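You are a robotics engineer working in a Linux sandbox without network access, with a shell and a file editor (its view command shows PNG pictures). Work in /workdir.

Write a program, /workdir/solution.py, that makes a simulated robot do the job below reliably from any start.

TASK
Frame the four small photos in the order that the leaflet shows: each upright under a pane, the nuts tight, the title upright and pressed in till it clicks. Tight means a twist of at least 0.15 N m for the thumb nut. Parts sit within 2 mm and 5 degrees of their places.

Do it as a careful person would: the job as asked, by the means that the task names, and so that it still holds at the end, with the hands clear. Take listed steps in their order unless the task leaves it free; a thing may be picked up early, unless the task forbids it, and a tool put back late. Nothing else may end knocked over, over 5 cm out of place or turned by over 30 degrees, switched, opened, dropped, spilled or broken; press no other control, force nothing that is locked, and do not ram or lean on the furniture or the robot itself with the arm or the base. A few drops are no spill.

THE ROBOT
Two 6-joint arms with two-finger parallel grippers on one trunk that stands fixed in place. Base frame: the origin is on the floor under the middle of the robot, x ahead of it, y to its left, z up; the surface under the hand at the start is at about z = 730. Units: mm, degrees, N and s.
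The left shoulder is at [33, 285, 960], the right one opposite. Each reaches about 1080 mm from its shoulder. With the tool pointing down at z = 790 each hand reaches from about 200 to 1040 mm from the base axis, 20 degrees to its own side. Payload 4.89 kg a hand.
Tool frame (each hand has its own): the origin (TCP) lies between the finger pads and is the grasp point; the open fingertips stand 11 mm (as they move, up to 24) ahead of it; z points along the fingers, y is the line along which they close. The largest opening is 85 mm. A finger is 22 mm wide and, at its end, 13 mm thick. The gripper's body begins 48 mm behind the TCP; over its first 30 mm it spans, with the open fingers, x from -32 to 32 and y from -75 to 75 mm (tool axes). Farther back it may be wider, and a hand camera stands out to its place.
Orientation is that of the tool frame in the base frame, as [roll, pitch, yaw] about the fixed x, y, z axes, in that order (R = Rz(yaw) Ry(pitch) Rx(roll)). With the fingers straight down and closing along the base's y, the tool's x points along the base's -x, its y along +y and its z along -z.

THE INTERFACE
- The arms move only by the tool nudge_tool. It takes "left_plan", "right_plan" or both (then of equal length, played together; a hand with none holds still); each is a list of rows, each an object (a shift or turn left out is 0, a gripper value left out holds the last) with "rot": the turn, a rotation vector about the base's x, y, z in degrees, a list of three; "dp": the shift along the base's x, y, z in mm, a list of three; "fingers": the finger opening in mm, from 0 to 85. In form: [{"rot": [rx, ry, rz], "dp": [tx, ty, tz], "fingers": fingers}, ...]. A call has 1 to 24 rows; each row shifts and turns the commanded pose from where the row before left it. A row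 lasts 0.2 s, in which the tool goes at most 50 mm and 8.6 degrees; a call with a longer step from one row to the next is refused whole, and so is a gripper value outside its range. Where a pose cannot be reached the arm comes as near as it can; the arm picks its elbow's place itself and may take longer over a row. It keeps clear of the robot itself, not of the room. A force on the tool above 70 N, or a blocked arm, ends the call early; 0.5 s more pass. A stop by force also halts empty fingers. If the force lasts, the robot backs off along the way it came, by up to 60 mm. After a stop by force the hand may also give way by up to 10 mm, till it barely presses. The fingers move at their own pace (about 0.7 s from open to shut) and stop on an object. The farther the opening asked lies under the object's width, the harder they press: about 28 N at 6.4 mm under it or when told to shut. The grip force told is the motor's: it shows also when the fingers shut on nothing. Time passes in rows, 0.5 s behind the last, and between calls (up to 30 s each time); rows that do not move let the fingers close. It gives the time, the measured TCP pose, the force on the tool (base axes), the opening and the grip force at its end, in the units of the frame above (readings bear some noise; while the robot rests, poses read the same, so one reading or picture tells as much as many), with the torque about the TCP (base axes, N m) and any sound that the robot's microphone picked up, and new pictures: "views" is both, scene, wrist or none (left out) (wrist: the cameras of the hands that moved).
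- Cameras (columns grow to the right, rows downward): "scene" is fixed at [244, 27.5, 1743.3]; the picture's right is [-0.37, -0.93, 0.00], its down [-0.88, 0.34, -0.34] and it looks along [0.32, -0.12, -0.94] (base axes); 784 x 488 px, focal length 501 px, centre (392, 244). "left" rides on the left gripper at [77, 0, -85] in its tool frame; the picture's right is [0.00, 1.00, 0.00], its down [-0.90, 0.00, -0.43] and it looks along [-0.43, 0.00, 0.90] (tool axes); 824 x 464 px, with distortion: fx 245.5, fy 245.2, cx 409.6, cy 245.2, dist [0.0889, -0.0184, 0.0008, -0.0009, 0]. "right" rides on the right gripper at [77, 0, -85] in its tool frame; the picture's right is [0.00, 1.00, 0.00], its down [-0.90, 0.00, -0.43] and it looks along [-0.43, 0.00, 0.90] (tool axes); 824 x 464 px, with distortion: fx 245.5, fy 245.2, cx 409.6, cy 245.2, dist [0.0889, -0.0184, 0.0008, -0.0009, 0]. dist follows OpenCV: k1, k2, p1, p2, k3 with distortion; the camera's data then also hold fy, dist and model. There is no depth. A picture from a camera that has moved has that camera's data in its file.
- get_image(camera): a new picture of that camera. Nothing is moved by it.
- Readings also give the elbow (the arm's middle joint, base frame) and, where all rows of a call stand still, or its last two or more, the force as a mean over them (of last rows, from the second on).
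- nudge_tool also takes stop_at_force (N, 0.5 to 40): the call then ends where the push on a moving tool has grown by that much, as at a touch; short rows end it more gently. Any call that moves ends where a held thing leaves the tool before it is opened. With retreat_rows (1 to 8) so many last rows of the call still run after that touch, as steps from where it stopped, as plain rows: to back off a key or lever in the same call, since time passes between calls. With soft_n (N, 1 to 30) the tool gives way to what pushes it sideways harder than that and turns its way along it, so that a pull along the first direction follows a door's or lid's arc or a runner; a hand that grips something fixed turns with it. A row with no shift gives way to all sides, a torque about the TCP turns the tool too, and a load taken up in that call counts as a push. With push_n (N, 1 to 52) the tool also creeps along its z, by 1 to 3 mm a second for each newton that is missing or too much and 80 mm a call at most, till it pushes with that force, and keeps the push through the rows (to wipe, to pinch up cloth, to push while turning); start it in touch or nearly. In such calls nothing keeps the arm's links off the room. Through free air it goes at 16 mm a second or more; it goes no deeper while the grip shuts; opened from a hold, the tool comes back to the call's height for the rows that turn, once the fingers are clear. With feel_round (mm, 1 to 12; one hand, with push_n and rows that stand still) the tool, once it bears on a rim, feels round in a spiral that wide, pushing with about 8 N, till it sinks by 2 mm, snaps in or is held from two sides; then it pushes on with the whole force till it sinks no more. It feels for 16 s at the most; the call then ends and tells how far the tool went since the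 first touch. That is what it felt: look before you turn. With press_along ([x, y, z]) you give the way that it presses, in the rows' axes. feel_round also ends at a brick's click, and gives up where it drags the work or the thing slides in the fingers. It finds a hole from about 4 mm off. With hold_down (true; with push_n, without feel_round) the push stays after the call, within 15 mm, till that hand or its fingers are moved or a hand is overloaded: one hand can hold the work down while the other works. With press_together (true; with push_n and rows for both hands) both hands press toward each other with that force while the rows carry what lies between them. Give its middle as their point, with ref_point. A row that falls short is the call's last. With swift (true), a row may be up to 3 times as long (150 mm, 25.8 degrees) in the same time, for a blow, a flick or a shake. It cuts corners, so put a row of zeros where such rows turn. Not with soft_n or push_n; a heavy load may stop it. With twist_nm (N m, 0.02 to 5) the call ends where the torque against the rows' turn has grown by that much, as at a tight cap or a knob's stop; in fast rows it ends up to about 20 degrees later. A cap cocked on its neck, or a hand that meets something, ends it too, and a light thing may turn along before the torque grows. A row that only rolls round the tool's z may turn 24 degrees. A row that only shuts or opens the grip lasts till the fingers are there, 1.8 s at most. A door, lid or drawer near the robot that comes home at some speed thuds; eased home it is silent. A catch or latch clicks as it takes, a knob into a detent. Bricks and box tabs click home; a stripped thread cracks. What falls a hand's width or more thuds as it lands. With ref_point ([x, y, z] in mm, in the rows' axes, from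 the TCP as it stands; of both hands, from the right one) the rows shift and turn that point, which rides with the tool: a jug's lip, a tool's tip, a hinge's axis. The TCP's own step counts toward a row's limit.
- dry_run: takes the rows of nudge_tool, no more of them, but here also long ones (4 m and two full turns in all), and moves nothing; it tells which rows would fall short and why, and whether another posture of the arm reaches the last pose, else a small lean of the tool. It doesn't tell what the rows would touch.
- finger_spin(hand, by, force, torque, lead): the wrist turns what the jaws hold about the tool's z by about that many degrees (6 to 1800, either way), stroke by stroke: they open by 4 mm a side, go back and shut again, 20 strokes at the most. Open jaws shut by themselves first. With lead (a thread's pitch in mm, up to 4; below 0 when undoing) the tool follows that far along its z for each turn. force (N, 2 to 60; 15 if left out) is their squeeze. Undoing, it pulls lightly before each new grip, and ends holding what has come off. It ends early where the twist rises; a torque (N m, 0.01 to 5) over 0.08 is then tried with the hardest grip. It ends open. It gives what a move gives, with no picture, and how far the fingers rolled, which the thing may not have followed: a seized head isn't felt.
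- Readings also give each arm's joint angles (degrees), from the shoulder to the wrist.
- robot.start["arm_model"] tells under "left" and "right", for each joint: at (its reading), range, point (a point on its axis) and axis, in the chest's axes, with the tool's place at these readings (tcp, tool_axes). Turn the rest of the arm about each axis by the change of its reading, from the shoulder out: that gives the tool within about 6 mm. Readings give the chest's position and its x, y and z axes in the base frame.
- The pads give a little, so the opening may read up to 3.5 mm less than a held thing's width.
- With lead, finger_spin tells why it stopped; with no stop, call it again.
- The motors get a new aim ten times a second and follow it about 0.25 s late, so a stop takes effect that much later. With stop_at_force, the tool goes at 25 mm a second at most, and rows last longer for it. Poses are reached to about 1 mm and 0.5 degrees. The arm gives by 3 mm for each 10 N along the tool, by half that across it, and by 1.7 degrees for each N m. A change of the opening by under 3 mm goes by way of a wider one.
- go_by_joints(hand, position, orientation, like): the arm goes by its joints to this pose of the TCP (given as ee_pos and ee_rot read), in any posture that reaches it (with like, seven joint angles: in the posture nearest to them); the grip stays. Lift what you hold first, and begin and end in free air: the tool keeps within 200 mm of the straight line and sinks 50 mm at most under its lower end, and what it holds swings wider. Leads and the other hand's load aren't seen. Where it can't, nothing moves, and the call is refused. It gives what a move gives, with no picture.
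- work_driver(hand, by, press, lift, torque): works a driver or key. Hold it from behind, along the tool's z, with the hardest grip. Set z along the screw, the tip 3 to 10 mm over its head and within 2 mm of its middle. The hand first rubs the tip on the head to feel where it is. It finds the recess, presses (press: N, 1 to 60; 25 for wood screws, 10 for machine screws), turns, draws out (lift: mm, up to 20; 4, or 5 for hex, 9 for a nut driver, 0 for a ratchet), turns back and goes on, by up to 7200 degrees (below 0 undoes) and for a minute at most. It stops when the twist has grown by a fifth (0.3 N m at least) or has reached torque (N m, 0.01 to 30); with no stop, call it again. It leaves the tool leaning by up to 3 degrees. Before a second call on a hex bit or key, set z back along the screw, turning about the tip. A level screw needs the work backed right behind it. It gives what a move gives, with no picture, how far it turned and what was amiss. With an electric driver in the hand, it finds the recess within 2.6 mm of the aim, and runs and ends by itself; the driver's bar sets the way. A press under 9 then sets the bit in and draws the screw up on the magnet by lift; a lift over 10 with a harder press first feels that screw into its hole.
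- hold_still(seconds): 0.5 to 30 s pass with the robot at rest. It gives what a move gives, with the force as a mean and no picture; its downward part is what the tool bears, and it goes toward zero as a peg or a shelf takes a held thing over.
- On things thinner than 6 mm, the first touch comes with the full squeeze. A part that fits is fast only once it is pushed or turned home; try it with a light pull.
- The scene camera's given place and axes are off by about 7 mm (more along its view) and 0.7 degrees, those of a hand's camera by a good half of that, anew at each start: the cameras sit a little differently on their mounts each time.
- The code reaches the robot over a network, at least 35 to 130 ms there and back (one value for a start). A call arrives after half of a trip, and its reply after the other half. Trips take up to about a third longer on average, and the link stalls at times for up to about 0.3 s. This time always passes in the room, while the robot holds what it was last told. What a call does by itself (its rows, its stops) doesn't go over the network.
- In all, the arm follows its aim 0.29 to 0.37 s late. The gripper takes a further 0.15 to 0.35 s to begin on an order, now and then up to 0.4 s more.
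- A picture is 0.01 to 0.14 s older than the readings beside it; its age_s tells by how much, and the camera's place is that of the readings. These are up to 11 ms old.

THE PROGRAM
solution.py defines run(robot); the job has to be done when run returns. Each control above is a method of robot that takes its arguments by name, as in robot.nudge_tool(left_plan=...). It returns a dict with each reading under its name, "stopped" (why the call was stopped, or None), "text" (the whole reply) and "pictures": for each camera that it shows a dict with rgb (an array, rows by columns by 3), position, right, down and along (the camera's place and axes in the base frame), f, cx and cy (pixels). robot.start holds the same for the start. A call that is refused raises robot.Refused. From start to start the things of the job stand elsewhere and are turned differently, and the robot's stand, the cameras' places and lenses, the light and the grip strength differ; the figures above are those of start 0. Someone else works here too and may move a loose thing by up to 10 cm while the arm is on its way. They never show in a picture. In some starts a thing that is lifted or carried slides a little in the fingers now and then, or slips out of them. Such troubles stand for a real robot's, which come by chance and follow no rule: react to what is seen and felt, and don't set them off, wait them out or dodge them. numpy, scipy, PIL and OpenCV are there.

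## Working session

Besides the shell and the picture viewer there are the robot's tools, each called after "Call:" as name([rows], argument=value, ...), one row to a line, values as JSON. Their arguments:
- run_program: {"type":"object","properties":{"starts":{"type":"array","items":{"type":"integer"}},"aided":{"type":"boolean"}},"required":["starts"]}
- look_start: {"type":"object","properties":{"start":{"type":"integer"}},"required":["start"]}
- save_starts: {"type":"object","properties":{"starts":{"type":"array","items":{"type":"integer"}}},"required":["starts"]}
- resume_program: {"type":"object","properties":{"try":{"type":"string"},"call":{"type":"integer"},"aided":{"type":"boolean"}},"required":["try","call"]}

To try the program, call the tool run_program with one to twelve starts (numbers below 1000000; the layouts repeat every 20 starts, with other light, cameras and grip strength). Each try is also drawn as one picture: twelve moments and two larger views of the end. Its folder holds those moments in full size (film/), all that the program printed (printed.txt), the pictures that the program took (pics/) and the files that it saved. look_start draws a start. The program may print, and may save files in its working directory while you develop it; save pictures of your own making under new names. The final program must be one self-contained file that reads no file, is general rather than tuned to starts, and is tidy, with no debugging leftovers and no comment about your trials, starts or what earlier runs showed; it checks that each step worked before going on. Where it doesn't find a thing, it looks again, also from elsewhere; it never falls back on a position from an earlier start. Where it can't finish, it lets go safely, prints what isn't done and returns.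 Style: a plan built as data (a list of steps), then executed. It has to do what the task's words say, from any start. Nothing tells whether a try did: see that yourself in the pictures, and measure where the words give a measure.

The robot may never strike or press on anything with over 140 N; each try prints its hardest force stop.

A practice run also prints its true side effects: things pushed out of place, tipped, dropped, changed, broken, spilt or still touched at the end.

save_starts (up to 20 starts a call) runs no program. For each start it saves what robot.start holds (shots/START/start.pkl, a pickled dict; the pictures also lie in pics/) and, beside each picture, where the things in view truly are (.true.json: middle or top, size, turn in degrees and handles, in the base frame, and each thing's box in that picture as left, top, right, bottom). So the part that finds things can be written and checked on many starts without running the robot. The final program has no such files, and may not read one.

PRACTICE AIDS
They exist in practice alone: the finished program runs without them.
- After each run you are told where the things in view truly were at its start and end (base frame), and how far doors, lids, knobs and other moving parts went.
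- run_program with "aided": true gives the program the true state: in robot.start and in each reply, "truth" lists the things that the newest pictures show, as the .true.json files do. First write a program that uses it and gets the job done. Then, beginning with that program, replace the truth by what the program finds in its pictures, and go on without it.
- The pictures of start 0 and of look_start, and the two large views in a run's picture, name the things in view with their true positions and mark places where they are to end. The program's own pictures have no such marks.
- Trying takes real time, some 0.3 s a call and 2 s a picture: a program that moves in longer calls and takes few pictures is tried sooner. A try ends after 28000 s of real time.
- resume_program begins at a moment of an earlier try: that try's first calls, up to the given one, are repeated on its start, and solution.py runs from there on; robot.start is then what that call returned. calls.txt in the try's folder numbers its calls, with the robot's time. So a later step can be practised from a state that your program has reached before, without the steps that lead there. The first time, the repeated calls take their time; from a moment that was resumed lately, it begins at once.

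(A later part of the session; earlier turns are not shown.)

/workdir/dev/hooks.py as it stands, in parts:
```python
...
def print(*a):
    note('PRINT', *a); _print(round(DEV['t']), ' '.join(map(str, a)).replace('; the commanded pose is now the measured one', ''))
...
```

```bash
cd /workdir; awk '$1>=1180' runs/012_start40/notes.txt | cut -c1-330 | head -70
```

```text
1180.1       . 368 l nudge_ 4 [ 0.   0.  90.1] []  -> [ 567.1 -184.6  899.2] [-180.    -0.1  179.9] F [-0.3 -0.6 -0.7] w 28.9   
1184.9       . 369 l nudge_ 20 [-116.3  705.   100.2] []  -> [ 452.6  519.2 1002.4] [-179.9   -0.1  179.9] F [-0.3  0.1  0.4] w 28.9   
1187.6       . 370 r nudge_ 10 [ 120.7  284.6 -176.5] [85]  -> [ 571.1 -234.4  822.8] [-179.8    0.1 -179.8] F [-0.5 -0.2 -1.1] w 85.1   
1187.6     look 65
1189.1       . 372 r nudge_ 3 [ -5.1  49.8 -13.8] [85]  -> [ 566.2 -183.8  810.4] [-179.8    0.1 -179.8] F [-0.3  0.2  0.7] w 85.1   
1189.1     look 66
1189.1     fit_nut [ 566.3 -185.4  742.4] y-117.5 t1.3 0.91 1.0 err [ 1.3 -0.4 -1.6] yaw 107.5 truetilt 0
1189.1     fit grounded nut [ 565.6 -185.6  743.9] y-97.9 t0.0 moved [-0.7 -0.2 -0. ] agree 0.91 sight 1.0 err [ 0.6 -0.6 -0.1] yaw 127.1 truetilt 0
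1189.1   inspect nut 4 right True [ 565.6 -185.6  743.9] y-97.9 t0.0
1191.9       . 374 r nudge_ 2 [-0.3 -0.6 -0.1] []  -> [ 565.9 -184.8  811.3] [-179.9    0.1 -179.8] F [-0.1  0.8  0.1] w 85.1   
1193.6       . 375 r nudge_ 1 [0 0 0] [33]  -> [ 565.8 -184.8  811.3] [-179.9    0.1 -179.8] F [ 0.9 -0.3 -0.2] w 33.3   
1196.0       . 376 r nudge_ 8 [ -0.1  -0.2 -35.2] [] {'stop_at_force': 6} -> [ 566.2 -185.6  776.3] [-179.9    0.1 -179.8] F [-0.3 -0.4  0. ] w 33.3   
1198.0       . 377 r nudge_ 6 [  0.   0. -10.] [] {'stop_at_force': 5} -> [ 566.3 -185.7  766.3] [-179.9    0.1 -179.8] F [ 0.5 -0.4 -0.4] w 33.3   
1199.3       . 378 r nudge_ 1 [0 0 0] [12]  -> [ 566.3 -185.8  766.3] [-179.9    0.1 -179.8] F [ 0.  -0.9 -0.9] w 22.1   
1199.3   took nut 4 right held [ -0.8   0.  -22.4] y0.0 t0.1 direct True cost 0.84
1200.9       . 379 r nudge_ 4 [0. 0. 6.] []  -> [ 566.2 -185.7  772.5] [-179.9    0.1 -179.8] F [ 0.1 -0.2 -0.5] w 22.1   
1202.4       . 380 r nudge_ 4 [ 0.   0.  41.1] []  -> [ 567.3 -185.9  813.4] [-179.9    0.1 -179.8] F [-0.6  0.3 -0.9] w 22.1   
1204.4       . 381 r nudge_ 6 [199.1  -8.5  -0.2] []  -> [ 763.7 -196.1  815. ] [-179.8    0.2 -179.3] F [-0.5  0.2 -0.9] w 22.1   
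1204.4     look 67
1204.4     fit check_seat nut [ 763.1 -196.2  792.7] y0.7 t0.6 moved [ 0.1 -0.1  0.1] agree 0.87 sight 0.71 err [ 0.1 -0.2 -0.3] yaw -135.3 truetilt 0
1204.4     fit check_seat nut [ 763.1 -196.2  792.6] y-0.3 t0.2 moved [ 0.1 -0.1 -0. ] agree 0.87 sight 0.71 err [ 0.1 -0.2 -0.4] yaw -136.3 truetilt 0
1204.4   seat True [ -0.8   0.  -22.4] y0.0 t0.1
1204.4     fit track front [709.6 -47.7 761.9] y0.3 t0.0 moved [-0.5 -1.1  0. ] agree 0.98 sight 0.47 err [ 0.6 -0.7 -0.1] yaw 0.3 truetilt 0
1204.4   fetched; home hand [ 764.1 -195.3  794.3] y0.5 t0.1
1205.7       . 383 r nudge_ 2 [-0.7 -0.8 -6.6] []  -> [ 763.7 -195.8  807.5] [-179.8    0.2 -179.4] F [-0.1  0.3  0.2] w 22.1   
1208.3       . 384 r nudge_ 13 [  0.1   0.1 -12.5] [] {'stop_at_force': 4} -> [ 764.2 -194.8  800.1] [-179.8    0.1 -179.3] F [-1.2  0.2  1.8] w 22.1 stopped in r  
1273.5       . 385 r finger 0  [] {'hand': 'right', 'by': 1800, 'lead': 1.0, 'torque': 0.25} -> [ 764.2 -194.8  797.6] [-179.3    0.4   40.8] F [ 0.9 -0.3  0.1] w 32.6   1040.0
1336.8       . 386 r finger 0  [] {'hand': 'right', 'by': 1800, 'lead': 1.0, 'torque': 0.25} -> [ 764.4 -195.   797.4] [-179.6   -0.1   40.8] F [0.6 0.  0.2] w 32.6   900.0
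1376.5       . 387 r finger 0  [] {'hand': 'right', 'by': 1800, 'lead': 1.0, 'torque': 0.25} -> [ 762.9 -196.5  800.9] [179.5  -0.8 178.9] F [ 0.2 -1.1  0.4] w 0.1 the grip shut on nothing  251.0
1377.6       . 388 r nudge_ 2 [0. 0. 9.] []  -> [ 763.3 -196.   810.1] [179.5  -0.7 178.9] F [-0.1 -0.9  0.5] w 0.1   
1378.8       . 389 r nudge_ 2 [-0.2 -0.2 -0.1] []  -> [ 763.1 -195.9  810.2] [-180.     0.2  179.9] F [ 0.1 -0.5  0.2] w 0.1   
1378.8 PRINT nut 4: the nut 4 is not tight: the grip shut on nothing
1380.5       . 390 r nudge_ 5 [-38.9 108.5  81.9] [85]  -> [723.1 -88.7 891.9] [-180.     0.3  179.9] F [ 0.5 -0.8  0.1] w 85.4   
1380.5     look 68
1382.0       . 392 r nudge_ 3 [  0.3  40.2 -30. ] [85]  -> [723.3 -48.4 861.8] [-180.     0.2  179.9] F [-0.8  1.3 -0.2] w 85.4   
1382.0     look 69
1382.0     fit inspect front [710.1 -49.  761.4] y0.5 t0.8 moved [ 1.  -1.2 -0.5] agree 0.83 sight 0.98 err [ 0.1 -0.  -0.6] yaw 0.5 truetilt 0
1382.0     fit inspect front [710.1 -49.  761.4] y0.5 t0.8 moved [ 1.  -1.2  7.5] agree 0.83 sight 0.98 err [ 0.1 -0.  -0.6] yaw 0.5 truetilt 0
1382.0     fit inspect front [710.1 -49.  761.4] y0.5 t0.8 moved [ 1.  -1.2 -8.5] agree 0.83 sight 0.98 err [ 0.1 -0.  -0.6] yaw 0.5 truetilt 0
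1382.0     fit grounded front [710.1 -49.1 761.9] y0.5 t0.0 moved [-0.  -0.1 -0. ] agree 0.83 sight 0.98 err [ 0.1 -0.1 -0.1] yaw 0.5 truetilt 0
1382.0   inspect front right True [710.1 -49.1 761.9] y0.5 t0.0
1385.0       . 394 r nudge_ 7 [  44.5 -197.    -4.2] [85]  -> [ 769.5 -244.3  857.8] [-180.     0.3  179.9] F [0.3 0.7 0.9] w 85.4   
1385.0     look 70
1386.4       . 396 r nudge_ 3 [ -5.2  49.9 -25. ] [85]  -> [ 764.  -193.7  831.7] [-180.     0.3  179.9] F [ 1.1 -0.6 -0.5] w 85.4   
1386.4     look 71
1386.4     fit_nut [ 763.8 -195.9  771.8] y-170.4 t4.8 0.93 1.0 err [-0.2  0.1 -0.2] yaw 71.6 truetilt 0
1386.4     fit grounded nut [ 763.9 -195.9  771.8] y-168.3 t0.0 moved [ 0.1 -0.  -0. ] agree 0.93 sight 1.0 err [-0.1  0.1 -0.2] yaw 73.7 truetilt 0
1386.4   inspect nut 4 right True [ 763.9 -195.9  771.8] y-168.3 t0.0
1388.6       . 398 r nudge_ 2 [  0.3  -1.3 -22.6] []  -> [ 765.  -196.1  809.5] [-180.     0.3  179.9] F [-0.5 -0.4  0.2] w 85.4   
1390.6       . 399 r nudge_ 1 [0 0 0] [33]  -> [ 765.  -196.1  809.6] [-180.     0.3  179.9] F [-0.2  0.9 -0.5] w 33.1   
1391.8       . 400 r nudge_ 2 [-0.2  0.  -6.9] [] {'stop_at_force': 6} -> [ 765.  -196.1  801.7] [-180.     0.3  179.9] F [ 1.2 -0.2  0. ] w 33.1   
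1393.7       . 401 r nudge_ 6 [  0.   0. -10.] [] {'stop_at_force': 5} -> [ 764.4 -195.8  793.1] [-180.     0.3  179.9] F [-0.5 -0.6  0.2] w 33.1   
1395.0       . 402 r nudge_ 1 [0 0 0] [12]  -> [ 764.2 -195.8  793. ] [179.9  -0.3 179.9] F [-0.6  0.6  0.3] w 21.8   
1395.0   took nut 4 right held [ -0.2   0.  -21.2] y0.0 t0.3 direct True cost 0.49
1395.0 PRINT Traceback (most recent call last):
  File "solution.py", line 1386, in run
    _run(Spy(robot))
    ~~~~^^^^^^^^^^^^
  File "solution.py", line 1293, in run
    if not job.perform(step):
           ~~~~~~~~~~~^^^^^^
  File "solution.py", line 1372, in perform
    r = _perform(j, step)
  File "solution.py", line 1261, in perform
    step.action(self, part)
    ~~~~~~~~~~~^^^^^^^^^^^^
  File "solution.py", line 1220, in screw_nut
    arm, hand = self.fetch(nut)
                ~~~~~~~~~~^^^^^
  File "solution.py", line 1338, in g
```

```bash
cd /workdir; for s in 40 41 45 47; do echo == $s; grep -E "finger|felt|confirm nut|check_seat nut|fit_nut|fetched" runs/012_start$s/notes.txt | awk -v go=0 '/nut/{go=1} go' | sed -E 's/\{.by.*\} //' | cut -c1-210; done | head -150
```

```text
== 40
 510.7     fit_nut [697.  155.8 744.1] y-106.6 t1.1 0.96 1.0 err [-0.  -0.2  0.1] yaw -125.6 truetilt 0
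 525.3     fit check_seat nut [762.1  99.9 789.8] y0.6 t1.8 moved [ 0.2 -0.1 -0. ] agree 0.73 sight 0.69 err [ 0.1 -0.1 -0.2] yaw -18.4 truetilt 0
 525.3     fit check_seat nut [762.1  99.8 789.8] y-6.3 t0.4 moved [ 0.3 -0.1 -0. ] agree 0.73 sight 0.69 err [ 0.1 -0.2 -0.2] yaw -25.3 truetilt 0
 525.3   fetched; home hand [760.9 100.9 791.7] y0.5 t0.3
 594.7       . 268 r finger 0  [] {'hand': 'right', 'by': 1800, 'lead': 1.0, 'torque': 0.25} -> [761.4 101.8 795.1] [-179.6    0.    61.2] F [-1.  -0.3 -0.9] w 32.5   1020.0
 657.8       . 269 r finger 0  [] {'hand': 'right', 'by': 1800, 'lead': 1.0, 'torque': 0.25} -> [760.5 102.3 793.7] [179.8   0.   61.3] F [-0.1 -0.5  0. ] w 32.5   900.0
 693.4       . 270 r finger 0  [] {'hand': 'right', 'by': 1800, 'lead': 1.0, 'torque': 0.25} -> [760.7 102.  792.4] [-179.9    0.1 -150.2] F [ 0.4  0.2 -0.1] w 32.5 the twist at the wrist rose to the torque ask
 704.6   felt 776.6 at [761.2 100.9 776.9] y0.5 t0.0
 705.7     fit confirm nut [761.2 101.8 771.9] y3.0 t0.0 moved [-0.4  0.6 -0. ] agree 0.89 sight 1.0 err [ 0.2 -0.2 -0.1] yaw 5.0 truetilt 0
 717.5     fit_nut [637.3 358.7 738.9] y89.3 t30.9 0.73 1.0 err [ 0.3 -1.3 -0.1] yaw 10.3 truetilt 30
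 749.9     fit_nut [ 565.9 -185.   744.2] y124.3 t2.3 0.88 1.0 err [-0.1  0.   0.2] yaw 135.3 truetilt 0
 764.9     fit check_seat nut [ 656.4 -195.8  789. ] y0.7 t1.2 moved [-0.1 -0.4  0. ] agree 0.88 sight 0.65 err [ 0.4  0.2 -0. ] yaw 11.7 truetilt 1
 764.9     fit check_seat nut [ 656.4 -195.8  789. ] y3.2 t0.4 moved [-0.1 -0.4 -0. ] agree 0.87 sight 0.65 err [ 0.4  0.2 -0. ] yaw 14.2 truetilt 1
 764.9   fetched; home hand [ 656.9 -195.2  793. ] y0.5 t0.1
 834.2       . 313 l finger 0  [] {'hand': 'left', 'by': 1800, 'lead': 1.0, 'torque': 0.25} -> [ 656.8 -195.1  796. ] [-179.4   -0.1   -9.2] F [ 0.3  0.4 -0.7] w 32.2   1090.0
 898.1       . 314 l finger 0  [] {'hand': 'left', 'by': 1800, 'lead': 1.0, 'torque': 0.25} -> [ 656.6 -194.6  794.3] [179.7  -0.2  -8.9] F [-0.2  0.9 -0.8] w 32.2   900.0
 932.9       . 315 l finger 0  [] {'hand': 'left', 'by': 1800, 'lead': 1.0, 'torque': 0.25} -> [ 655.8 -194.7  793.9] [179.9   0.6 158.1] F [0.8 0.7 0. ] w 32.2 the twist at the wrist rose to the torque asked f
 944.5   felt 776.8 at [ 657.7 -195.2  776.9] y0.5 t0.0
 945.7     fit confirm nut [ 656.6 -195.3  771.9] y1.4 t0.0 moved [-0.7  0.4 -0. ] agree 0.88 sight 1.0 err [ 0.6 -0.3 -0.1] yaw 36.4 truetilt 0
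 951.3     fit_nut [799.  173.  744.9] y-157.5 t2.3 0.98 1.0 err [ 0.  -0.   0.9] yaw 71.5 truetilt 0
 966.4     fit check_seat nut [653.7  99.9 791. ] y0.1 t3.7 moved [-0.4 -0.3  0.2] agree 0.83 sight 0.69 err [ 0.7 -0.1 -0. ] yaw -130.9 truetilt 0
 966.4     fit check_seat nut [653.8  99.9 790.8] y1.5 t0.1 moved [-0.3 -0.3 -0. ] agree 0.79 sight 0.67 err [ 0.8 -0.1 -0.2] yaw -129.5 truetilt 0
 966.4   fetched; home hand [656.4 101.1 792.4] y0.5 t0.3
1037.2       . 340 l finger 0  [] {'hand': 'left', 'by': 1800, 'lead': 1.0, 'torque': 0.25} -> [654.9 101.3 796. ] [-179.9    0.1   11.2] F [ 0.1 -0.2 -0.6] w 33.8   1070.0
1100.3       . 341 l finger 0  [] {'hand': 'left', 'by': 1800, 'lead': 1.0, 'torque': 0.25} -> [654.9 100.6 794. ] [-179.3   -0.6   11.4] F [-0.2 -0.2  0.3] w 32.9   900.0
1135.4       . 342 l finger 0  [] {'hand': 'left', 'by': 1800, 'lead': 1.0, 'torque': 0.25} -> [654.6 100.7 794. ] [179.3  -0.2 156.7] F [-0.2 -0.8  1.4] w 32.9 the twist at the wrist rose to the torque asked f
1146.6   felt 776.8 at [655.7 101.1 776.9] y0.5 t0.0
1147.8     fit confirm nut [655.1 100.8 771.9] y-0.0 t0.0 moved [-0.7 -0.1 -0. ] agree 0.92 sight 1.0 err [ 0.1 -0.2 -0.1] yaw -104.0 truetilt 0
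1152.3     fit_nut [699.9 250.5 743.3] y-135.4 t0.6 0.97 1.0 err [ 0.9 -0.5 -0.7] yaw 89.6 truetilt 0
1189.1     fit_nut [ 566.3 -185.4  742.4] y-117.5 t1.3 0.91 1.0 err [ 1.3 -0.4 -1.6] yaw 107.5 truetilt 0
1204.4     fit check_seat nut [ 763.1 -196.2  792.7] y0.7 t0.6 moved [ 0.1 -0.1  0.1] agree 0.87 sight 0.71 err [ 0.1 -0.2 -0.3] yaw -135.3 truetilt 0
1204.4     fit check_seat nut [ 763.1 -196.2  792.6] y-0.3 t0.2 moved [ 0.1 -0.1 -0. ] agree 0.87 sight 0.71 err [ 0.1 -0.2 -0.4] yaw -136.3 truetilt 0
1204.4   fetched; home hand [ 764.1 -195.3  794.3] y0.5 t0.1
1273.5       . 385 r finger 0  [] {'hand': 'right', 'by': 1800, 'lead': 1.0, 'torque': 0.25} -> [ 764.2 -194.8  797.6] [-179.3    0.4   40.8] F [ 0.9 -0.3  0.1] w 32.6   1040.0
1336.8       . 386 r finger 0  [] {'hand': 'right', 'by': 1800, 'lead': 1.0, 'torque': 0.25} -> [ 764.4 -195.   797.4] [-179.6   -0.1   40.8] F [0.6 0.  0.2] w 32.6   900.0
1376.5       . 387 r finger 0  [] {'hand': 'right', 'by': 1800, 'lead': 1.0, 'torque': 0.25} -> [ 762.9 -196.5  800.9] [179.5  -0.8 178.9] F [ 0.2 -1.1  0.4] w 0.1 the grip shut on nothing  251.0
1386.4     fit_nut [ 763.8 -195.9  771.8] y-170.4 t4.8 0.93 1.0 err [-0.2  0.1 -0.2] yaw 71.6 truetilt 0
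    wrapm(Job, 'fetch', lambda r, j, step: note('  fetched; home hand', ps(r[1])))
== 41
 555.4     fit_nut [789.3 242.6 742.8] y160.1 t0.8 0.98 1.0 err [ 0.3 -0.4 -1.2] yaw -96.9 truetilt 0
 568.9     fit check_seat nut [765.9 186.5 789.7] y-2.7 t2.7 moved [-0.1 -0.2 -0.1] agree 0.87 sight 0.67 err [-0.1 -0.5 -0.3] yaw 102.3 truetilt 1
 568.9     fit check_seat nut [765.8 186.6 789.8] y-3.1 t0.5 moved [-0.2 -0.1 -0. ] agree 0.87 sight 0.69 err [-0.2 -0.4 -0.2] yaw 101.9 truetilt 1
 568.9   fetched; home hand [765.5 186.7 792.2] y-1.6 t0.5
 637.2       . 279 l finger 0  [] {'hand': 'left', 'by': 1800, 'lead': 1.0, 'torque': 0.25} -> [765.6 186.4 796.1] [-179.     0.1   18.4] F [ 0.5 -0.7  0.4] w 32.3   1060.0
 698.3       . 280 l finger 0  [] {'hand': 'left', 'by': 1800, 'lead': 1.0, 'torque': 0.25} -> [765.3 186.3 794.1] [-179.7    0.1   18.4] F [ 0.9 -0.4 -0.1] w 32.3   900.0
 732.0       . 281 l finger 0  [] {'hand': 'left', 'by': 1800, 'lead': 1.0, 'torque': 0.25} -> [765.7 186.7 793.5] [179.6  -0.3 154.8] F [ 0.2  0.4 -0.3] w 32.8 the twist at the wrist rose to the torque asked f
 743.5   felt 776.6 at [765.6 186.7 776.8] y-1.6 t0.0
 744.6     fit confirm nut [766.1 186.6 771.8] y0.8 t0.0 moved [-0.1 -0.4 -0. ] agree 0.89 sight 1.0 err [ 0.1 -0.4 -0.2] yaw 127.8 truetilt 0
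 749.8     fit_nut [723.5 315.4 742. ] y-113.1 t2.2 0.95 1.0 err [ 1.5 -0.6 -2. ] yaw -173.1 truetilt 0
 765.3     fit check_seat nut [ 652.  -106.1  789.6] y-3.1 t1.2 moved [-0.4 -0.2 -0.4] agree 0.92 sight 0.65 err [ 0.  -0.1  0.6] yaw -61.1 truetilt 0
 765.3     fit check_seat nut [ 651.7 -106.1  790. ] y-1.3 t0.2 moved [-0.7 -0.1 -0. ] agree 0.9 sight 0.67 err [-0.3 -0.1  1. ] yaw -59.3 truetilt 0
 765.3   fetched; home hand [ 652.  -106.3  792.4] y-1.6 t0.1
 849.2       . 307 l finger 0  [] {'hand': 'left', 'by': 1800, 'lead': 1.0, 'torque': 0.25} -> [ 649.4 -105.7  797.1] [-179.8   -0.2   -2. ] F [ 0.4 -0.4  0.1] w 32.6   1080.0
 910.9       . 308 l finger 0  [] {'hand': 'left', 'by': 1800, 'lead': 1.0, 'torque': 0.25} -> [ 648.6 -105.7  795.4] [-179.8   -0.3   -2.7] F [ 0.2 -0.4  0.1] w 32.6   900.0
 944.1       . 309 l finger 0  [] {'hand': 'left', 'by': 1800, 'lead': 1.0, 'torque': 0.25} -> [ 648.5 -105.5  795.9] [179.6  -0.1 156.1] F [-0.4  0.2 -0.4] w 32.6 the twist at the wrist rose to the torque aske
 955.3   felt 776.6 at [ 651.6 -106.3  776.8] y-1.6 t0.0
 956.4     fit confirm nut [ 648.3 -105.4  771.8] y-3.3 t0.0 moved [-0.2  0.  -0. ] agree 0.89 sight 1.0 err [ 0.3 -0.4 -0.2] yaw -40.3 truetilt 0
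 962.3     fit_nut [807.5 323.2 739.7] y2.1 t38.1 0.95 1.0 err [ 0.5  0.2 -0.3] yaw -130.9 truetilt 39
 990.3     fit_nut [562.6 178.7 744.1] y-150.5 t1.5 0.97 1.0 err [ 0.6 -0.3  0.1] yaw 86.5 truetilt 0
1004.0     fit check_seat nut [656.5 189.4 789.9] y-2.9 t2.0 moved [ 0.  -0.2 -0.3] agree 0.87 sight 0.67 err [ 0.5 -0.6 -1.1] yaw -123.9 truetilt 0
1004.0     fit check_seat nut [656.3 189.6 790.2] y-1.7 t0.1 moved [-0.2 -0.  -0. ] agree 0.86 sight 0.67 err [ 0.3 -0.4 -0.8] yaw -122.7 truetilt 0
1004.0   fetched; home hand [659.  191.9 792.2] y-1.6 t0.1
1087.7       . 351 l finger 0  [] {'hand': 'left', 'by': 1800, 'lead': 1.0, 'torque': 0.25} -> [658.6 195.  795.9] [179.7   0.5  18.4] F [ 0.4 -0.3  0.4] w 32.2   1060.0
1148.5       . 352 l finger 0  [] {'hand': 'left', 'by': 1800, 'lead': 1.0, 'torque': 0.25} -> [657.8 194.7 794.4] [-179.6    0.4   18. ] F [0.6 0.1 0.4] w 32.2   900.0
1182.6       . 353 l finger 0  [] {'hand': 'left', 'by': 1800, 'lead': 1.0, 'torque': 0.25} -> [657.6 195.1 794.1] [-179.7   -0.8 -162.1] F [-0.6  0.  -0.9] w 32.2 the twist at the wrist rose to the torque aske
1193.1   felt 776.6 at [659.  191.9 776.8] y-1.6 t0.0
1194.2     fit confirm nut [657.3 194.9 771.8] y23.0 t0.0 moved [-1.7  3.  -0. ] agree 0.92 sight 1.0 err [ 0.3 -0.1 -0.2] yaw -61.0 truetilt 0
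1206.7     fit_nut [657.5 194.6 771.6] y-179.4 t3.5 0.92 1.0 err [ 0.5 -0.4 -0.4] yaw 96.6 truetilt 0
    wrapm(Job, 'fetch', lambda r, j, step: note('  fetched; home hand', ps(r[1])))
== 45
 617.8     fit_nut [875.1 409.9 739.3] y89.9 t30.6 0.76 1.0 err [ 0.1 -0.1  0.3] yaw 6.9 truetilt 28
 658.1     fit_nut [ 717.6 -136.2  743.3] y-107.9 t1.6 0.99 1.0 err [ 0.6 -0.2 -0.7] yaw -98.9 truetilt 0
 673.1     fit check_seat nut [ 836.1 -237.5  791.6] y-7.4 t3.0 moved [-0.2 -0.2 -0.2] agree 0.92 sight 0.67 err [ 0.1 -0.5 -0.4] yaw 10.6 truetilt 0
 673.1     fit check_seat nut [ 836.  -237.5  791.8] y-7.4 t0.5 moved [-0.3 -0.2 -0. ] agree 0.93 sight 0.67 err [-0.  -0.5 -0.2] yaw 10.6 truetilt 0
 673.1   fetched; home hand [ 835.9 -237.6  793.8] y-7.2 t0.2
 741.5       . 356 r finger 0  [] {'hand': 'right', 'by': 1800, 'lead': 1.0, 'torque': 0.25} -> [ 835.6 -238.9  799.6] [179.5   0.2  32.8] F [-0.9 -0.3 -0.7] w 33.3   1040.0
 804.2       . 357 r finger 0  [] {'hand': 'right', 'by': 1800, 'lead': 1.0, 'torque': 0.25} -> [ 835.5 -239.5  797.1] [-179.9    0.6   32.8] F [ 0.3 -0.2  1. ] w 33.0   900.0
 854.2       . 358 r finger 0  [] {'hand': 'right', 'by': 1800, 'lead': 1.0, 'torque': 0.25} -> [ 835.6 -239.9  796.1] [-179.2    0.   143.7] F [-0.5  0.6  0.2] w 33.0 the twist at the wrist rose to the torque 
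 865.4   felt 776.8 at [ 837.5 -237.8  776.8] y-172.2 t0.0
 866.5     fit confirm nut [ 835.5 -240.5  771.8] y-164.9 t0.0 moved [-0.5 -0.1  0. ] agree 0.84 sight 1.0 err [ 0.5 -0.5 -0.2] yaw 10.1 truetilt 0
 877.5     fit_nut [920.6 408.1 740. ] y89.8 t34.3 0.8 1.0 err [-0.4 -0.9 -0. ] yaw 2.8 truetilt 32
 908.5     fit_nut [715.4   0.4 743.5] y159.9 t1.2 0.96 1.0 err [ 0.4 -0.6 -0.5] yaw 165.9 truetilt 0
 923.0     fit check_seat nut [901.7  67.8 789. ] y-7.1 t1.7 moved [ 0.  -0.1 -0.2] agree 0.84 sight 0.69 err [-0.3 -0.2 -1. ] yaw 5.9 truetilt 1
 923.0     fit check_seat nut [901.6  67.8 789.2] y-8.8 t0.4 moved [-0.1 -0.1 -0. ] agree 0.84 sight 0.67 err [-0.4 -0.2 -0.8] yaw 4.2 truetilt 1
 923.0   fetched; home hand [901.4  67.9 792.7] y-7.2 t0.4
 990.6       . 401 l finger 0  [] {'hand': 'left', 'by': 1800, 'lead': 1.0, 'torque': 0.25} -> [901.  68. 797.] [-178.8    0.2   12.6] F [-0.5  0.6 -0.1] w 32.7   1060.0
1052.4       . 402 l finger 0  [] {'hand': 'left', 'by': 1800, 'lead': 1.0, 'torque': 0.25} -> [900.8  68.  795.2] [-178.9   -0.3   12.7] F [-0.3  0.3 -0.4] w 32.7   900.0
1122.8       . 403 l finger 0  [] {'hand': 'left', 'by': 1800, 'lead': 1.0, 'torque': 0.25} -> [901.   67.9 795.5] [179.5  -0.9 102.4] F [ 0.2  0.7 -0.4] w 32.7   437.0
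1198.6       . 404 l finger 0  [] {'hand': 'left', 'by': 1800, 'lead': 1.0, 'torque': 0.25} -> [899.6  67.1 795.6] [-178.9   -1.    59.3] F [-0.7 -0.3  0.3] w 32.7   390.0
1258.3       . 405 l finger 0  [] {'hand': 'left', 'by': 1800, 'lead': 1.0, 'torque': 0.25} -> [902.9  66.9 795.2] [-178.3    0.6   10.6] F [0.1 0.6 0.2] w 32.7   580.0
1295.4       . 406 l finger 0  [] {'hand': 'left', 'by': 1800, 'lead': 1.0, 'torque': 0.25} -> [903.2  66.4 795.6] [179.   -0.5 171.1] F [ 0.3  0.2 -0.6] w 33.8 the twist at the wrist rose to the torque asked f
1306.6   felt 776.7 at [900.7  68.  776.8] y-172.2 t0.0
1307.7     fit confirm nut [902.6  67.1 771.8] y-170.4 t0.0 moved [ 0.1 -0.9 -0. ] agree 0.91 sight 1.0 err [-0.4  0.1 -0.2] yaw -137.4 truetilt 0
1312.4     fit_nut [974.5 250.3 735.1] y-137.9 t2.3 0.95 1.0 err [-0.5  0.3  0.1] yaw -29.9 truetilt 0
1348.5     fit_nut [ 716.7 -135.1  742.4] y-113.7 t1.7 0.98 1.0 err [ 0.7 -0.1 -1.6] yaw -6.7 truetilt 0
1363.7     fit check_seat nut [ 942.6 -227.4  788.8] y-6.9 t1.0 moved [ 0.1 -0.2 -0. ] agree 0.94 sight 0.69 err [-0.4 -0.4 -0.2] yaw 106.1 truetilt 0
1363.7     fit check_seat nut [ 942.6 -227.4  788.8] y-2.1 t0.2 moved [ 0.1 -0.2  0. ] agree 0.92 sight 0.65 err [-0.4 -0.4 -0.2] yaw 110.9 truetilt 0
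1363.7   fetched; home hand [ 939.3 -226.5  793.1] y-7.2 t0.0
1430.9       . 449 r finger 0  [] {'hand': 'right', 'by': 1800, 'lead': 1.0, 'torque': 0.25} -> [ 939.5 -226.7  797.1] [-179.6   -0.3   33.3] F [ 0.1 -0.5 -0.7] w 32.7   1040.0
1493.4       . 450 r finger 0  [] {'hand': 'right', 'by': 1800, 'lead': 1.0, 'torque': 0.25} -> [ 939.9 -226.5  794.9] [179.8  -0.3  33.2] F [ 0.6 -0.5  0.8] w 32.7   900.0
1556.5       . 451 r finger 0  [] {'hand': 'right', 'by': 1800, 'lead': 1.0, 'torque': 0.25} -> [ 939.5 -227.   794.8] [-180.     0.9  142.4] F [-0.4 -0.1 -0.6] w 32.7 the twist at the wrist rose to the torque 
1568.4   felt 776.8 at [ 940.2 -226.6  776.8] y-172.2 t0.0
1569.5     fit confirm nut [ 939.6 -227.1  771.8] y-152.4 t0.0 moved [-0.5 -0.5 -0. ] agree 0.78 sight 1.0 err [ 0.6 -0.1 -0.2] yaw -18.4 truetilt 0
1581.6     fit_nut [846.2  96.5 744.1] y148.7 t2.2 0.87 1.0 err [ 0.2 -0.5  0.1] yaw -79.3 truetilt 0
1597.6     fit check_seat nut [796.1  53.8 790.1] y-6.9 t0.5 moved [-0.3 -0.  -0.2] agree 0.86 sight 0.69 err [ 0.1 -0.2 -0.9] yaw 57.1 truetilt 1
1597.6     fit check_seat nut [796.   53.8 790.3] y-12.4 t0.3 moved [-0.5  0.  -0. ] agree 0.85 sight 0.69 err [-0.  -0.2 -0.7] yaw 51.6 truetilt 1
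1597.6   fetched; home hand [796.   54.5 793.4] y-7.2 t0.6
1681.8       . 479 l finger 0  [] {'hand': 'left', 'by': 1800, 'lead': 1.0, 'torque': 0.25} -> [793.9  56.2 795.8] [179.   -1.3  13.3] F [ 0.  -0.2 -1. ] w 32.8   1060.0
1743.7       . 480 l finger 0  [] {'hand': 'left', 'by': 1800, 'lead': 1.0, 'torque': 0.25} -> [793.9  56.3 794.7] [178.6  -1.6  13.7] F [-0.1 -0.6 -0.7] w 32.8   900.0
1803.4       . 481 l finger 0  [] {'hand': 'left', 'by': 1800, 'lead': 1.0, 'torque': 0.25} -> [793.9  57.  794.8] [-179.9    1.8  148. ] F [0.4 0.8 0.2] w 33.6 the twist at the wrist rose to the torque asked f
1814.9   felt 776.7 at [797.4  54.4 776.8] y-172.2 t0.0
1816.0     fit confirm nut [794.3  56.6 771.8] y-147.7 t0.0 moved [-3.1  2.2 -0. ] agree 0.93 sight 1.0 err [ 0.3 -0.4 -0.2] yaw -50.7 truetilt 0
1834.7     fit_nut [793.9  56.6 772.7] y-117.2 t5.7 0.91 1.0 err [-0.1 -0.4  0.7] yaw -20.2 truetilt 0
    wrapm(Job, 'fetch', lambda r, j, step: note('  fetched; home hand', ps(r[1])))
== 47
 583.0     fit_nut [802.5 324.7 743.2] y-164.8 t0.8 0.98 1.0 err [ 0.5 -0.3 -0.8] yaw -71.8 truetilt 0
 599.8     fit check_seat nut [749.7 -21.2 790.7] y2.7 t3.6 moved [-0.1 -0.4  0.1] agree 0.88 sight 0.67 err [-0.3 -0.2 -0.3] yaw 33.7 truetilt 0
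 599.8     fit check_seat nut [749.7 -21.1 790.6] y3.4 t0.4 moved [-0.1 -0.3  0. ] agree 0.84 sight 0.65 err [-0.3 -0.1 -0.4] yaw 34.4 truetilt 0
 599.8   fetched; home hand [751.  -20.7 792.7] y2.4 t0.3
 668.5       . 316 l finger 0  [] {'hand': 'left', 'by': 1800, 'lead': 1.0, 'torque': 0.25} -> [748.9 -21.  795.6] [-179.2    0.8    2.7] F [ 1.1  0.  -0.6] w 33.8   1080.0
 730.5       . 317 l finger 0  [] {'hand': 'left', 'by': 1800, 'lead': 1.0, 'torque': 0.25} -> [749.6 -20.5 793.7] [-179.1    0.4    2.4] F [-0.1 -0.4  0.4] w 33.1   900.0
 766.6       . 318 l finger 0  [] {'hand': 'left', 'by': 1800, 'lead': 1.0, 'torque': 0.25} -> [750.  -20.7 793.3] [179.6  -0.8 133.8] F [ 0.5  0.6 -0.5] w 33.4 the twist at the wrist rose to the torque asked f
 778.9   felt 776.8 at [750.5 -20.7 776.8] y-177.6 t0.0
 780.1     fit confirm nut [749.6 -20.2 771.8] y-170.5 t0.0 moved [-0.7  0.5  0. ] agree 0.91 sight 1.0 err [ 0.6 -0.2 -0.2] yaw -123.5 truetilt 0
 786.1     fit_nut [744.8 342.7 743.3] y158.1 t1.1 0.99 1.0 err [ 0.8 -0.3 -0.7] yaw 141.1 truetilt 0
 800.8     fit check_seat nut [843.7 278.2 789.3] y2.2 t6.6 moved [-0.2 -0.4  0. ] agree 0.89 sight 0.69 err [ 0.7 -0.8 -0.7] yaw -16.8 truetilt 0
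 800.8     fit check_seat nut [843.7 278.1 789.3] y3.0 t0.3 moved [-0.2 -0.5  0. ] agree 0.8 sight 0.69 err [ 0.7 -0.9 -0.7] yaw -16.0 truetilt 0
 800.8   fetched; home hand [845.8 279.7 793.6] y2.4 t0.1
 869.0       . 343 l finger 0  [] {'hand': 'left', 'by': 1800, 'lead': 1.0, 'torque': 0.25} -> [845.6 280.  797.1] [-180.    -0.7   32.7] F [ 0.4 -0.9 -0.7] w 32.5   1050.0
 931.0       . 344 l finger 0  [] {'hand': 'left', 'by': 1800, 'lead': 1.0, 'torque': 0.25} -> [845.1 279.9 794.6] [179.3  -1.   32.9] F [ 0.7  1.1 -0.3] w 32.9   900.0
 968.7       . 345 l finger 0  [] {'hand': 'left', 'by': 1800, 'lead': 1.0, 'torque': 0.25} -> [845.8 279.4 794.6] [179.1  -1.   55.9] F [-0.4  0.3 -0.8] w 32.9 it turns too hard, or the strokes slip, at about 
 982.9   felt 776.8 at [844.9 279.6 776.8] y-177.6 t0.0
 984.0     fit confirm nut [847.1 279.7 771.8] y-174.3 t0.0 moved [ 0.1 -0.  -0. ] agree 0.92 sight 1.0 err [ 0.1 -0.3 -0.2] yaw 179.7 truetilt 0
 988.3     fit_nut [835.6 385.8 743.4] y-168.6 t1.6 0.96 1.0 err [ 0.6 -0.2 -0.6] yaw 146.4 truetilt 0
1003.8     fit check_seat nut [857.7 -16.8 789. ] y2.5 t0.9 moved [ 0.1 -0.2 -0.1] agree 0.9 sight 0.71 err [ 0.7  0.2 -1. ] yaw -44.5 truetilt 0
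1003.8     fit check_seat nut [857.7 -16.8 789.1] y4.7 t0.1 moved [ 0.  -0.2 -0. ] agree 0.88 sight 0.67 err [ 0.7  0.2 -0.9] yaw -42.3 truetilt 0
1003.8   fetched; home hand [855.8 -16.7 792.4] y2.4 t0.1
1072.8       . 370 l finger 0  [] {'hand': 'left', 'by': 1800, 'lead': 1.0, 'torque': 0.25} -> [855.8 -15.6 795.6] [179.3   0.6  12.7] F [-0.3 -0.5  1.2] w 33.8   1070.0
1134.4       . 371 l finger 0  [] {'hand': 'left', 'by': 1800, 'lead': 1.0, 'torque': 0.25} -> [854.9 -15.4 793.7] [179.8   0.9  12.1] F [ 0.4 -0.9 -0.3] w 33.8   900.0
1194.2       . 372 l finger 0  [] {'hand': 'left', 'by': 1800, 'lead': 1.0, 'torque': 0.25} -> [854.6 -15.1 792.6] [-179.8   -0.9  172.2] F [-0.2 -0.5  0.2] w 33.8 it turns too hard, or the strokes slip, at abo
1205.4   felt 776.9 at [856.4 -16.6 776.8] y-177.6 t0.0
1206.5     fit confirm nut [854.9 -15.4 771.8] y-159.0 t0.0 moved [-0.7  0.8 -0. ] agree 0.86 sight 1.0 err [ 0.9 -0.4 -0.2] yaw 172.0 truetilt 0
1212.2     fit_nut [849.1 509.8 739.9] y84.0 t28.7 0.89 1.0 err [-0.9 -1.2  0.9] yaw -14.0 truetilt 28
1242.1     fit_nut [613.4 235.4 744. ] y-130.3 t2.3 0.98 1.0 err [0.4 0.4 0. ] yaw 49.7 truetilt 0
1256.9     fit check_seat nut [737.6 274.7 788.8] y2.1 t4.1 moved [-0.2 -0.2 -0.2] agree 0.86 sight 0.69 err [ 0.6 -0.3 -0.2] yaw -179.9 truetilt 0
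1256.9     fit check_seat nut [737.4 274.7 789. ] y0.3 t0.1 moved [-0.4 -0.2 -0. ] agree 0.85 sight 0.69 err [ 0.4 -0.3 -0. ] yaw 178.3 truetilt 0
1280.0     fit_nut [614.5 234.8 743.8] y-115.7 t2.2 0.99 1.0 err [ 0.5 -0.2 -0.2] yaw 64.3 truetilt 0
1295.0     fit check_seat nut [740.7 277.7 788.7] y1.4 t4.4 moved [-0.  -0.3 -0. ] agree 0.87 sight 0.69 err [ 0.7 -0.3 -0.3] yaw -179.6 truetilt 0
1295.0     fit check_seat nut [740.6 277.7 788.7] y4.2 t0.2 moved [-0.1 -0.3  0. ] agree 0.82 sight 0.69 err [ 0.6 -0.3 -0.3] yaw -176.8 truetilt 0
```

```bash
cd /workdir; awk '$1>=328 && $1<=369' runs/012_start49/notes.txt | cut -c1-220 | grep -v '   \. .*\[85\]'; echo; awk '$1>=183 && $1<=194' runs/012_start49/notes.txt | cut -c1-220;  echo; awk '$1>=212 && $1<=256' runs/012_start52/notes.txt | cut -c1-220 | grep -v '   \. .*\[85\]'
```

```text
 329.1       . 181 r nudge_ 1 [0 0 0] [40]  -> [ 593.8 -436.7  769.8] [-180.    -0.3  177. ] F [-0.1 -0.6  0.4] w 49.9   
 329.1   took pane 2 right held [  0.6   0.  -19.1] y0.0 t0.3 direct True cost 0.4
 330.6       . 182 r nudge_ 4 [0. 0. 6.] []  -> [ 593.5 -436.6  774.2] [-180.    -0.3  177. ] F [ 0.6 -0.6 -0.5] w 49.9   
 331.9       . 183 r nudge_ 3 [ 0.   0.  34.7] []  -> [ 594.2 -436.6  808.2] [-180.    -0.3  177. ] F [ 0.1 -0.3 -0.3] w 49.9   
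 335.2       . 184 r nudge_ 12 [202.3 369.3   0.3] []  -> [798.  -67.9 809.6] [-179.6   -0.5  179.5] F [-0.2 -1.   0.5] w 40.1 stopped in row 12 (right hand): the held thing left the tool; the commanded pose is now the m
 335.2 PRINT pane 2: stopped in row 12 (right hand): the held thing left the tool; the commanded pose is now the measured one
 336.9       . 185 r nudge_ 1 [0 0 0] [57]  -> [797.9 -68.8 809.1] [-179.6   -0.5  179.5] F [0.  0.5 0.4] w 57.0   
 338.5     look 43
 339.9     look 44
 339.9     fit inspect back [ 790.  -103.2  747. ] y-0.3 t0.0 moved [ 0.4 -0.  -0.7] agree 0.86 sight 0.98 err [-0.  -0.2 -0.5] yaw -0.3 truetilt 0
 339.9     fit inspect back [ 790.  -103.2  747. ] y-0.3 t0.0 moved [ 0.4 -0.   7.3] agree 0.86 sight 0.98 err [-0.  -0.2 -0.5] yaw -0.3 truetilt 0
 339.9     fit inspect back [ 790.  -103.2  747. ] y-0.3 t0.0 moved [ 0.4 -0.  -8.7] agree 0.86 sight 0.98 err [-0.  -0.2 -0.5] yaw -0.3 truetilt 0
 339.9     fit grounded back [ 789.8 -103.2  747.7] y-0.4 t0.0 moved [-0.1 -0.  -0. ] agree 0.8 sight 0.98 err [-0.2 -0.2  0.2] yaw -0.4 truetilt 0
 339.9   inspect back right True [ 789.8 -103.2  747.7] y-0.4 t0.0
 342.7       . 190 r nudge_ 3 [ -7.5  36.3 -38.6] [0]  -> [797.6 -67.9 809. ] [-179.9   -0.2  180. ] F [ 0.1 -0.4  0.2] w 0.1   
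 344.7       . 191 r nudge_ 6 [ -0.1   0.2 -20.7] [] {'stop_at_force': 3} -> [797.5 -68.  787.4] [-179.9   -0.2  180. ] F [ 0.3  0.7 -0.1] w 0.1   
 347.3       . 192 r nudge_ 21 [  0.   0. -16.] [] {'stop_at_force': 3} -> [797.3 -67.  782.2] [-179.9   -0.2  180. ] F [0.4 1.  0.3] w 0.1 stopped in r  
 348.6       . 193 r nudge_ 3 [ 0.   0.  27.5] []  -> [797.4 -67.1 808.9] [-179.9   -0.2  180. ] F [-0.1  0.7 -0.7] w 0.1   
 350.4   felt 758.1 at [797.1 -67.3 756.7] y-0.4 t0.0
 352.3     look 45
 352.3   search pane 2 [796.8 -67.4 752.5] y-0.1 t0.0 err [ 0.8 18.6 -5.5] yaw 2.9 truetilt 8
 357.7     look 46
 359.1     look 47
 359.1     fit inspect pane [797.5 -67.8 754.8] y-0.1 t8.3 moved [ 0.7 -0.4  2.3] agree 0.72 sight 0.99 err [ 1.5 18.2 -3.2] yaw 2.9 truetilt 8
 359.1     fit inspect pane [797.5 -67.8 754.8] y-0.1 t8.3 moved [ 0.7 -0.4 10.3] agree 0.72 sight 0.99 err [ 1.5 18.2 -3.2] yaw 2.9 truetilt 8
 359.1     fit inspect pane [797.5 -67.8 754.8] y-0.1 t8.3 moved [ 0.7 -0.4 -5.7] agree 0.72 sight 0.99 err [ 1.5 18.2 -3.2] yaw 2.9 truetilt 8
 359.1   inspect pane 2 right True [797.5 -67.8 754.8] y-0.1 t8.3
 359.1 PRINT pane 2: there is no way to grip the pane 2
 362.3     look 48
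 363.7     look 49
 363.7     fit inspect back [ 789.8 -103.4  747.1] y-0.4 t0.0 moved [-0.  -0.1 -0.6] agree 0.85 sight 0.99 err [-0.2 -0.4 -0.4] yaw -0.4 truetilt 0
 363.7     fit inspect back [ 789.8 -103.4  747.1] y-0.4 t0.0 moved [-0.  -0.1  7.4] agree 0.85 sight 0.99 err [-0.2 -0.4 -0.4] yaw -0.4 truetilt 0
 363.7     fit inspect back [ 789.8 -103.4  747.1] y-0.4 t0.0 moved [-0.  -0.1 -8.6] agree 0.85 sight 0.99 err [-0.2 -0.4 -0.4] yaw -0.4 truetilt 0
 363.7     fit grounded back [ 789.7 -103.4  747.7] y-0.4 t0.0 moved [-0.1 -0.  -0. ] agree 0.81 sight 0.99 err [-0.3 -0.4  0.2] yaw -0.4 truetilt 0
 363.7   inspect back right True [ 789.7 -103.4  747.7] y-0.4 t0.0
 366.9     look 50
 368.3     look 51
 368.3     fit inspect pane [797.6 -67.6 754.1] y-0.3 t8.2 moved [ 0.1  0.2 -0.7] agree 0.73 sight 1.0 err [ 1.6 18.4 -3.9] yaw 2.7 truetilt 8
 368.3     fit inspect pane [797.6 -67.6 754.1] y-0.3 t8.2 moved [0.1 0.2 7.3] agree 0.73 sight 1.0 err [ 1.6 18.4 -3.9] yaw 2.7 truetilt 8
 368.3     fit inspect pane [797.6 -67.6 754.1] y-0.3 t8.2 moved [ 0.1  0.2 -8.7] agree 0.73 sight 1.0 err [ 1.6 18.4 -3.9] yaw 2.7 truetilt 8
 368.3   inspect pane 2 right True [797.6 -67.6 754.1] y-0.3 t8.2
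 368.3 PRINT pane 2: there is no way to grip the pane 2

 184.4       . 92 r nudge_ 7 [  0.1  -0.1 -33.1] [] {'stop_at_force': 6} -> [708.2 136.9 777.3] [-179.7    0.1  177.6] F [-0.4  0.1  0.9] w 61.0   
 186.3       . 93 r nudge_ 6 [  0.   0. -10.] [] {'stop_at_force': 5} -> [708.1 135.8 765.5] [-179.7    0.1  177.6] F [0.4 0.6 0.1] w 61.0   
 187.8       . 94 r nudge_ 1 [0 0 0] [40]  -> [708.1 135.8 765.7] [-179.7    0.1  177.6] F [-0.3  0.6  1. ] w 49.8   
 187.8   took fall photo right held [  0.1   0.  -15. ] y0.0 t0.1 direct True cost 0.31
 189.4       . 95 r nudge_ 4 [0. 0. 6.] []  -> [708.2 136.5 772.2] [-179.7    0.1  177.6] F [-0.2  0.4 -0.4] w 49.8   
 190.8       . 96 r nudge_ 3 [ 0.   0.  37.1] []  -> [708.4 136.4 809.1] [-179.7    0.1  177.6] F [0.5 0.5 0. ] w 49.8   
 193.4       . 97 r nudge_ 9 [  87.6 -276.     0.1] []  -> [ 796.  -138.1  809.9] [-179.8    0.2  179.6] F [-1.   0.5 -0.1] w 39.9   
 193.4 PRINT fall photo: the fall photo is not in the fingers

 228.6       . 114 l nudge_ 3 [0 0 0] [] {'push_n': 7, 'feel_round': 3} -> [ 712.4 -126.8  765.8] [-179.8    0.3 -179.4] F [2.3 3.8 6.6] w 50.1   
 230.5       . 115 l nudge_ 1 [0 0 0] [57]  -> [ 712.3 -126.9  765.8] [-179.8    0.3 -179.4] F [-0.1  0.1  0.2] w 57.1   
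 232.1       . 116 l nudge_ 4 [ 0.   0.  43.8] []  -> [ 710.3 -128.8  805.9] [-179.8    0.3 -179.9] F [ 0.  -0.2  0.7] w 57.1   
 233.2     look 30
 233.2     fit track back [705.7 -19.8 747.6] y0.2 t0.0 moved [-0.1 -4.5 -0. ] agree 0.74 sight 0.91 err [-0.3 -0.8  0.1] yaw 0.2 truetilt 0
 233.2     fit confirm photo [ 713.4 -127.4  750.6] y0.5 t0.0 moved [ 0.2 -4.2 -0. ] agree 0.62 sight 1.0 err [ 0.4 -0.4 -0.4] yaw 0.5 truetilt 0
 233.2 PRINT winter photo: the winter photo is not seen in its place
 234.6       . 119 l nudge_ 3 [ 0.   0.  62.8] []  -> [ 710.6 -126.5  898.4] [-179.9   -0.1 -179.9] F [ 0.2 -0.5  0. ] w 85.1   
 239.1       . 120 l nudge_ 19 [-261.3  647.8  100.4] []  -> [447.5 517.4 999.1] [179.9  -0.2 179.5] F [0.9 0.  0.7] w 85.1   
 243.1     look 31
 243.1   search back [705.6 -19.  747.6] y0.2 t0.0 err [-0.4 -0.   0.1] yaw 0.2 truetilt 0
 248.5     look 32
 249.9     look 33
 249.9     fit inspect back [705.7 -19.2 747.2] y0.1 t0.0 moved [ 0.1 -0.2 -0.4] agree 0.8 sight 0.99 err [-0.3 -0.2 -0.3] yaw 0.1 truetilt 0
 249.9     fit inspect back [705.7 -19.2 747.2] y0.1 t0.0 moved [ 0.1 -0.2  7.6] agree 0.8 sight 0.99 err [-0.3 -0.2 -0.3] yaw 0.1 truetilt 0
 249.9     fit inspect back [705.7 -19.2 747.2] y0.1 t0.0 moved [ 0.1 -0.2 -8.4] agree 0.8 sight 0.99 err [-0.3 -0.2 -0.3] yaw 0.1 truetilt 0
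 249.9     fit grounded back [705.6 -19.3 747.6] y0.2 t0.0 moved [-0.1 -0.1 -0. ] agree 0.79 sight 0.99 err [-0.4 -0.3  0.1] yaw 0.2 truetilt 0
 249.9   inspect back right True [705.6 -19.3 747.6] y0.2 t0.0
 253.7     look 34
 255.1     look 35
 255.1     fit inspect photo [ 713.6 -127.   750.2] y0.6 t1.4 moved [ 0.2 -0.2  0.6] agree 0.92 sight 0.98 err [ 0.6 -0.  -0.8] yaw 0.6 truetilt 0
 255.1     fit inspect photo [ 713.6 -127.   750.2] y0.6 t1.4 moved [ 0.2 -0.2  8.6] agree 0.92 sight 0.98 err [ 0.6 -0.  -0.8] yaw 0.6 truetilt 0
 255.1     fit inspect photo [ 713.6 -127.   750.2] y0.6 t1.4 moved [ 0.2 -0.2 -7.4] agree 0.92 sight 0.98 err [ 0.6 -0.  -0.8] yaw 0.6 truetilt 0
 255.1     fit grounded photo [ 713.5 -127.   750.6] y0.4 t0.0 moved [-0.1 -0.  -0. ] agree 0.83 sight 0.98 err [ 0.5 -0.  -0.4] yaw 0.4 truetilt 0
 255.1   inspect winter photo right True [ 713.5 -127.   750.6] y0.4 t0.0
 255.1 PRINT winter photo: there is no way to grip the winter photo
```

```bash
cd /workdir/dev; cat show.py; cat mont.py; ls ../runs/012_start49/pics | head -5; python - <<'EOF'
import cv2, numpy as np, glob
fs = sorted(glob.glob('/workdir/runs/012_start49/pics/*.png'))
print(len(fs), fs[45:49])
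EOF
```

```text
"""show.py RUN LOOK kind [out]: draws model edges of a part at its true pose and the found edges"""
import sys, pickle, glob, json, cv2, numpy as np
sys.path.insert(0,'/workdir/dev')
from see import *
def load(run):
    vs = pickle.load(open(f'/workdir/runs/{run}/views.pkl','rb'))
    pics = sorted(p for p in glob.glob(f'/workdir/runs/{run}/pics/*.png') if not p.split('/')[-1].startswith('000') and 'scene' not in p)
    return vs, pics
def view(vs, pics, k):
    d = vs[k]; rgb = cv2.imread(pics[k])[..., ::-1]
    pic = dict(rgb=rgb, f=d['focal'][0], fy=d['focal'][1], cx=d['centre'][0]+.5, cy=d['centre'][1]+.5, dist=d['dist'])
    v = View(pic, d['hand'] @ TURNED_OVER, d['mount'], d['opening'])
    return v, d
def truth(d, name):
    out = []
    for t in d['truth']:
        if name in t['name'] and 'parts board' not in t['name']:
            c = np.array(t['centre'], float)
            if name == 'back': c[2] -= 9.5
            out.append(flat(*c, t['yaw'] + 90))
    return out
def layers(d):
    B = truth(d, 'back')
    if not B: return [0]*4
    cards = truth(d, 'photo') + truth(d, 'pane')
    return [sum(apart(B[0] @ flat(*p, 0), C) < 4 and C[2,3] < 757 for C in cards) for p in POCKETS]
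def tilts(d, name): return [t['tilt'] for t in d['truth'] if name in t['name'] and 'parts board' not in t['name']]
def prep(vs, pics, k, but=None):
    v, d = view(vs, pics, k)
    if d['held'] and (but is None or but not in d['held'][0]): v.hide_part(next(k for k in SIZE if k in d['held'][0]), d['hand'] @ d['held'][1])
    return v, d
class P:
    def __init__(s, kind, filled=0): s.kind = kind; s.layers = filled or [0]*4; s.name = kind
def draw(v, kind, T, S=2, reach=2.5, filled=0):
    im = np.ascontiguousarray(cv2.resize(v.rgb.astype(np.uint8), None, fx=S, fy=S, interpolation=cv2.INTER_CUBIC)[..., ::-1])
    m = cv2.resize(v.free, None, fx=S, fy=S, interpolation=cv2.INTER_NEAREST) == 0
    im[m] = im[m] * 0.7 + np.array([40,0,40])
    if T is not None:
        p, uv, n, w, _ = find_edges(v, P(kind, filled), T, reach)
        for a, b, ww in zip(v.project(carry(T, p)), uv, w):
            cv2.circle(im, tuple(((a + .5) * S).astype(int)), 1, (255, 0, 0), -1)
            cv2.circle(im, tuple(((b + .5) * S).astype(int)), 1, (0, int(255*ww), int(255*(1-ww))), -1)
    return im
if __name__ == '__main__':
    vs, pics = load(sys.argv[1])
    ims = []
    for k in sys.argv[2].split(','):
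        v, d = view(vs, pics, int(k))
        kind = sys.argv[3] if len(sys.argv) > 3 else None
        Ts = truth(d, kind) if kind else []
        if d['held'] and kind and kind not in d['held'][0]:
            v.hide_part(next(k for k in SIZE if k in d['held'][0]), d['hand'] @ d['held'][1])
        S = 2 if ',' not in sys.argv[2] else 1
        ims.append(draw(v, kind, min(Ts, key=lambda T: apart(T, d['hand'])) if Ts else None, S, filled=layers(d)))
    if len(ims) > 1:
        if len(ims) % 2: ims.append(ims[0] * 0)
        ims = [np.hstack(ims[i:i+2]) for i in range(0, len(ims), 2)]
    cv2.imwrite('/tmp/v.png', np.vstack(ims))
"""mont.py run:k[:kind] ...  -> /tmp/v.png"""
import sys; sys.path.insert(0,'/workdir/dev')
from show import *
ims=[]; cache={}
for a in sys.argv[1:]:
    run,k,*kind=a.split(':'); kind=kind[0] if kind else None
    if run not in cache: cache[run]=load(run)
    v,d=view(*cache[run],int(k))
    Ts=truth(d,kind) if kind else []
    if d['held'] and kind and kind not in d['held'][0]: v.hide_part(next(k for k in SIZE if k in d['held'][0]), d['hand']@d['held'][1])
    if not kind: v.free[:]=1
    im=draw(v,kind,min(Ts,key=lambda T: apart(T,d['hand'])) if Ts else None,1,filled=layers(d))
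    cv2.putText(im,a,(5,455),0,0.6,(0,255,255),2); ims.append(im)
if len(ims)%2: ims.append(ims[0]*0)
cv2.imwrite('/tmp/v.png',np.vstack([np.hstack(ims[i:i+2]) for i in range(0,len(ims),2)]))
000_left.json
000_left.png
000_right.json
000_right.png
000_scene.json
63 ['/workdir/runs/012_start49/pics/205_right.png', '/workdir/runs/012_start49/pics/219_right.png', '/workdir/runs/012_start49/pics/221_right.png', '/workdir/runs/012_start49/pics/228_right.png']
```

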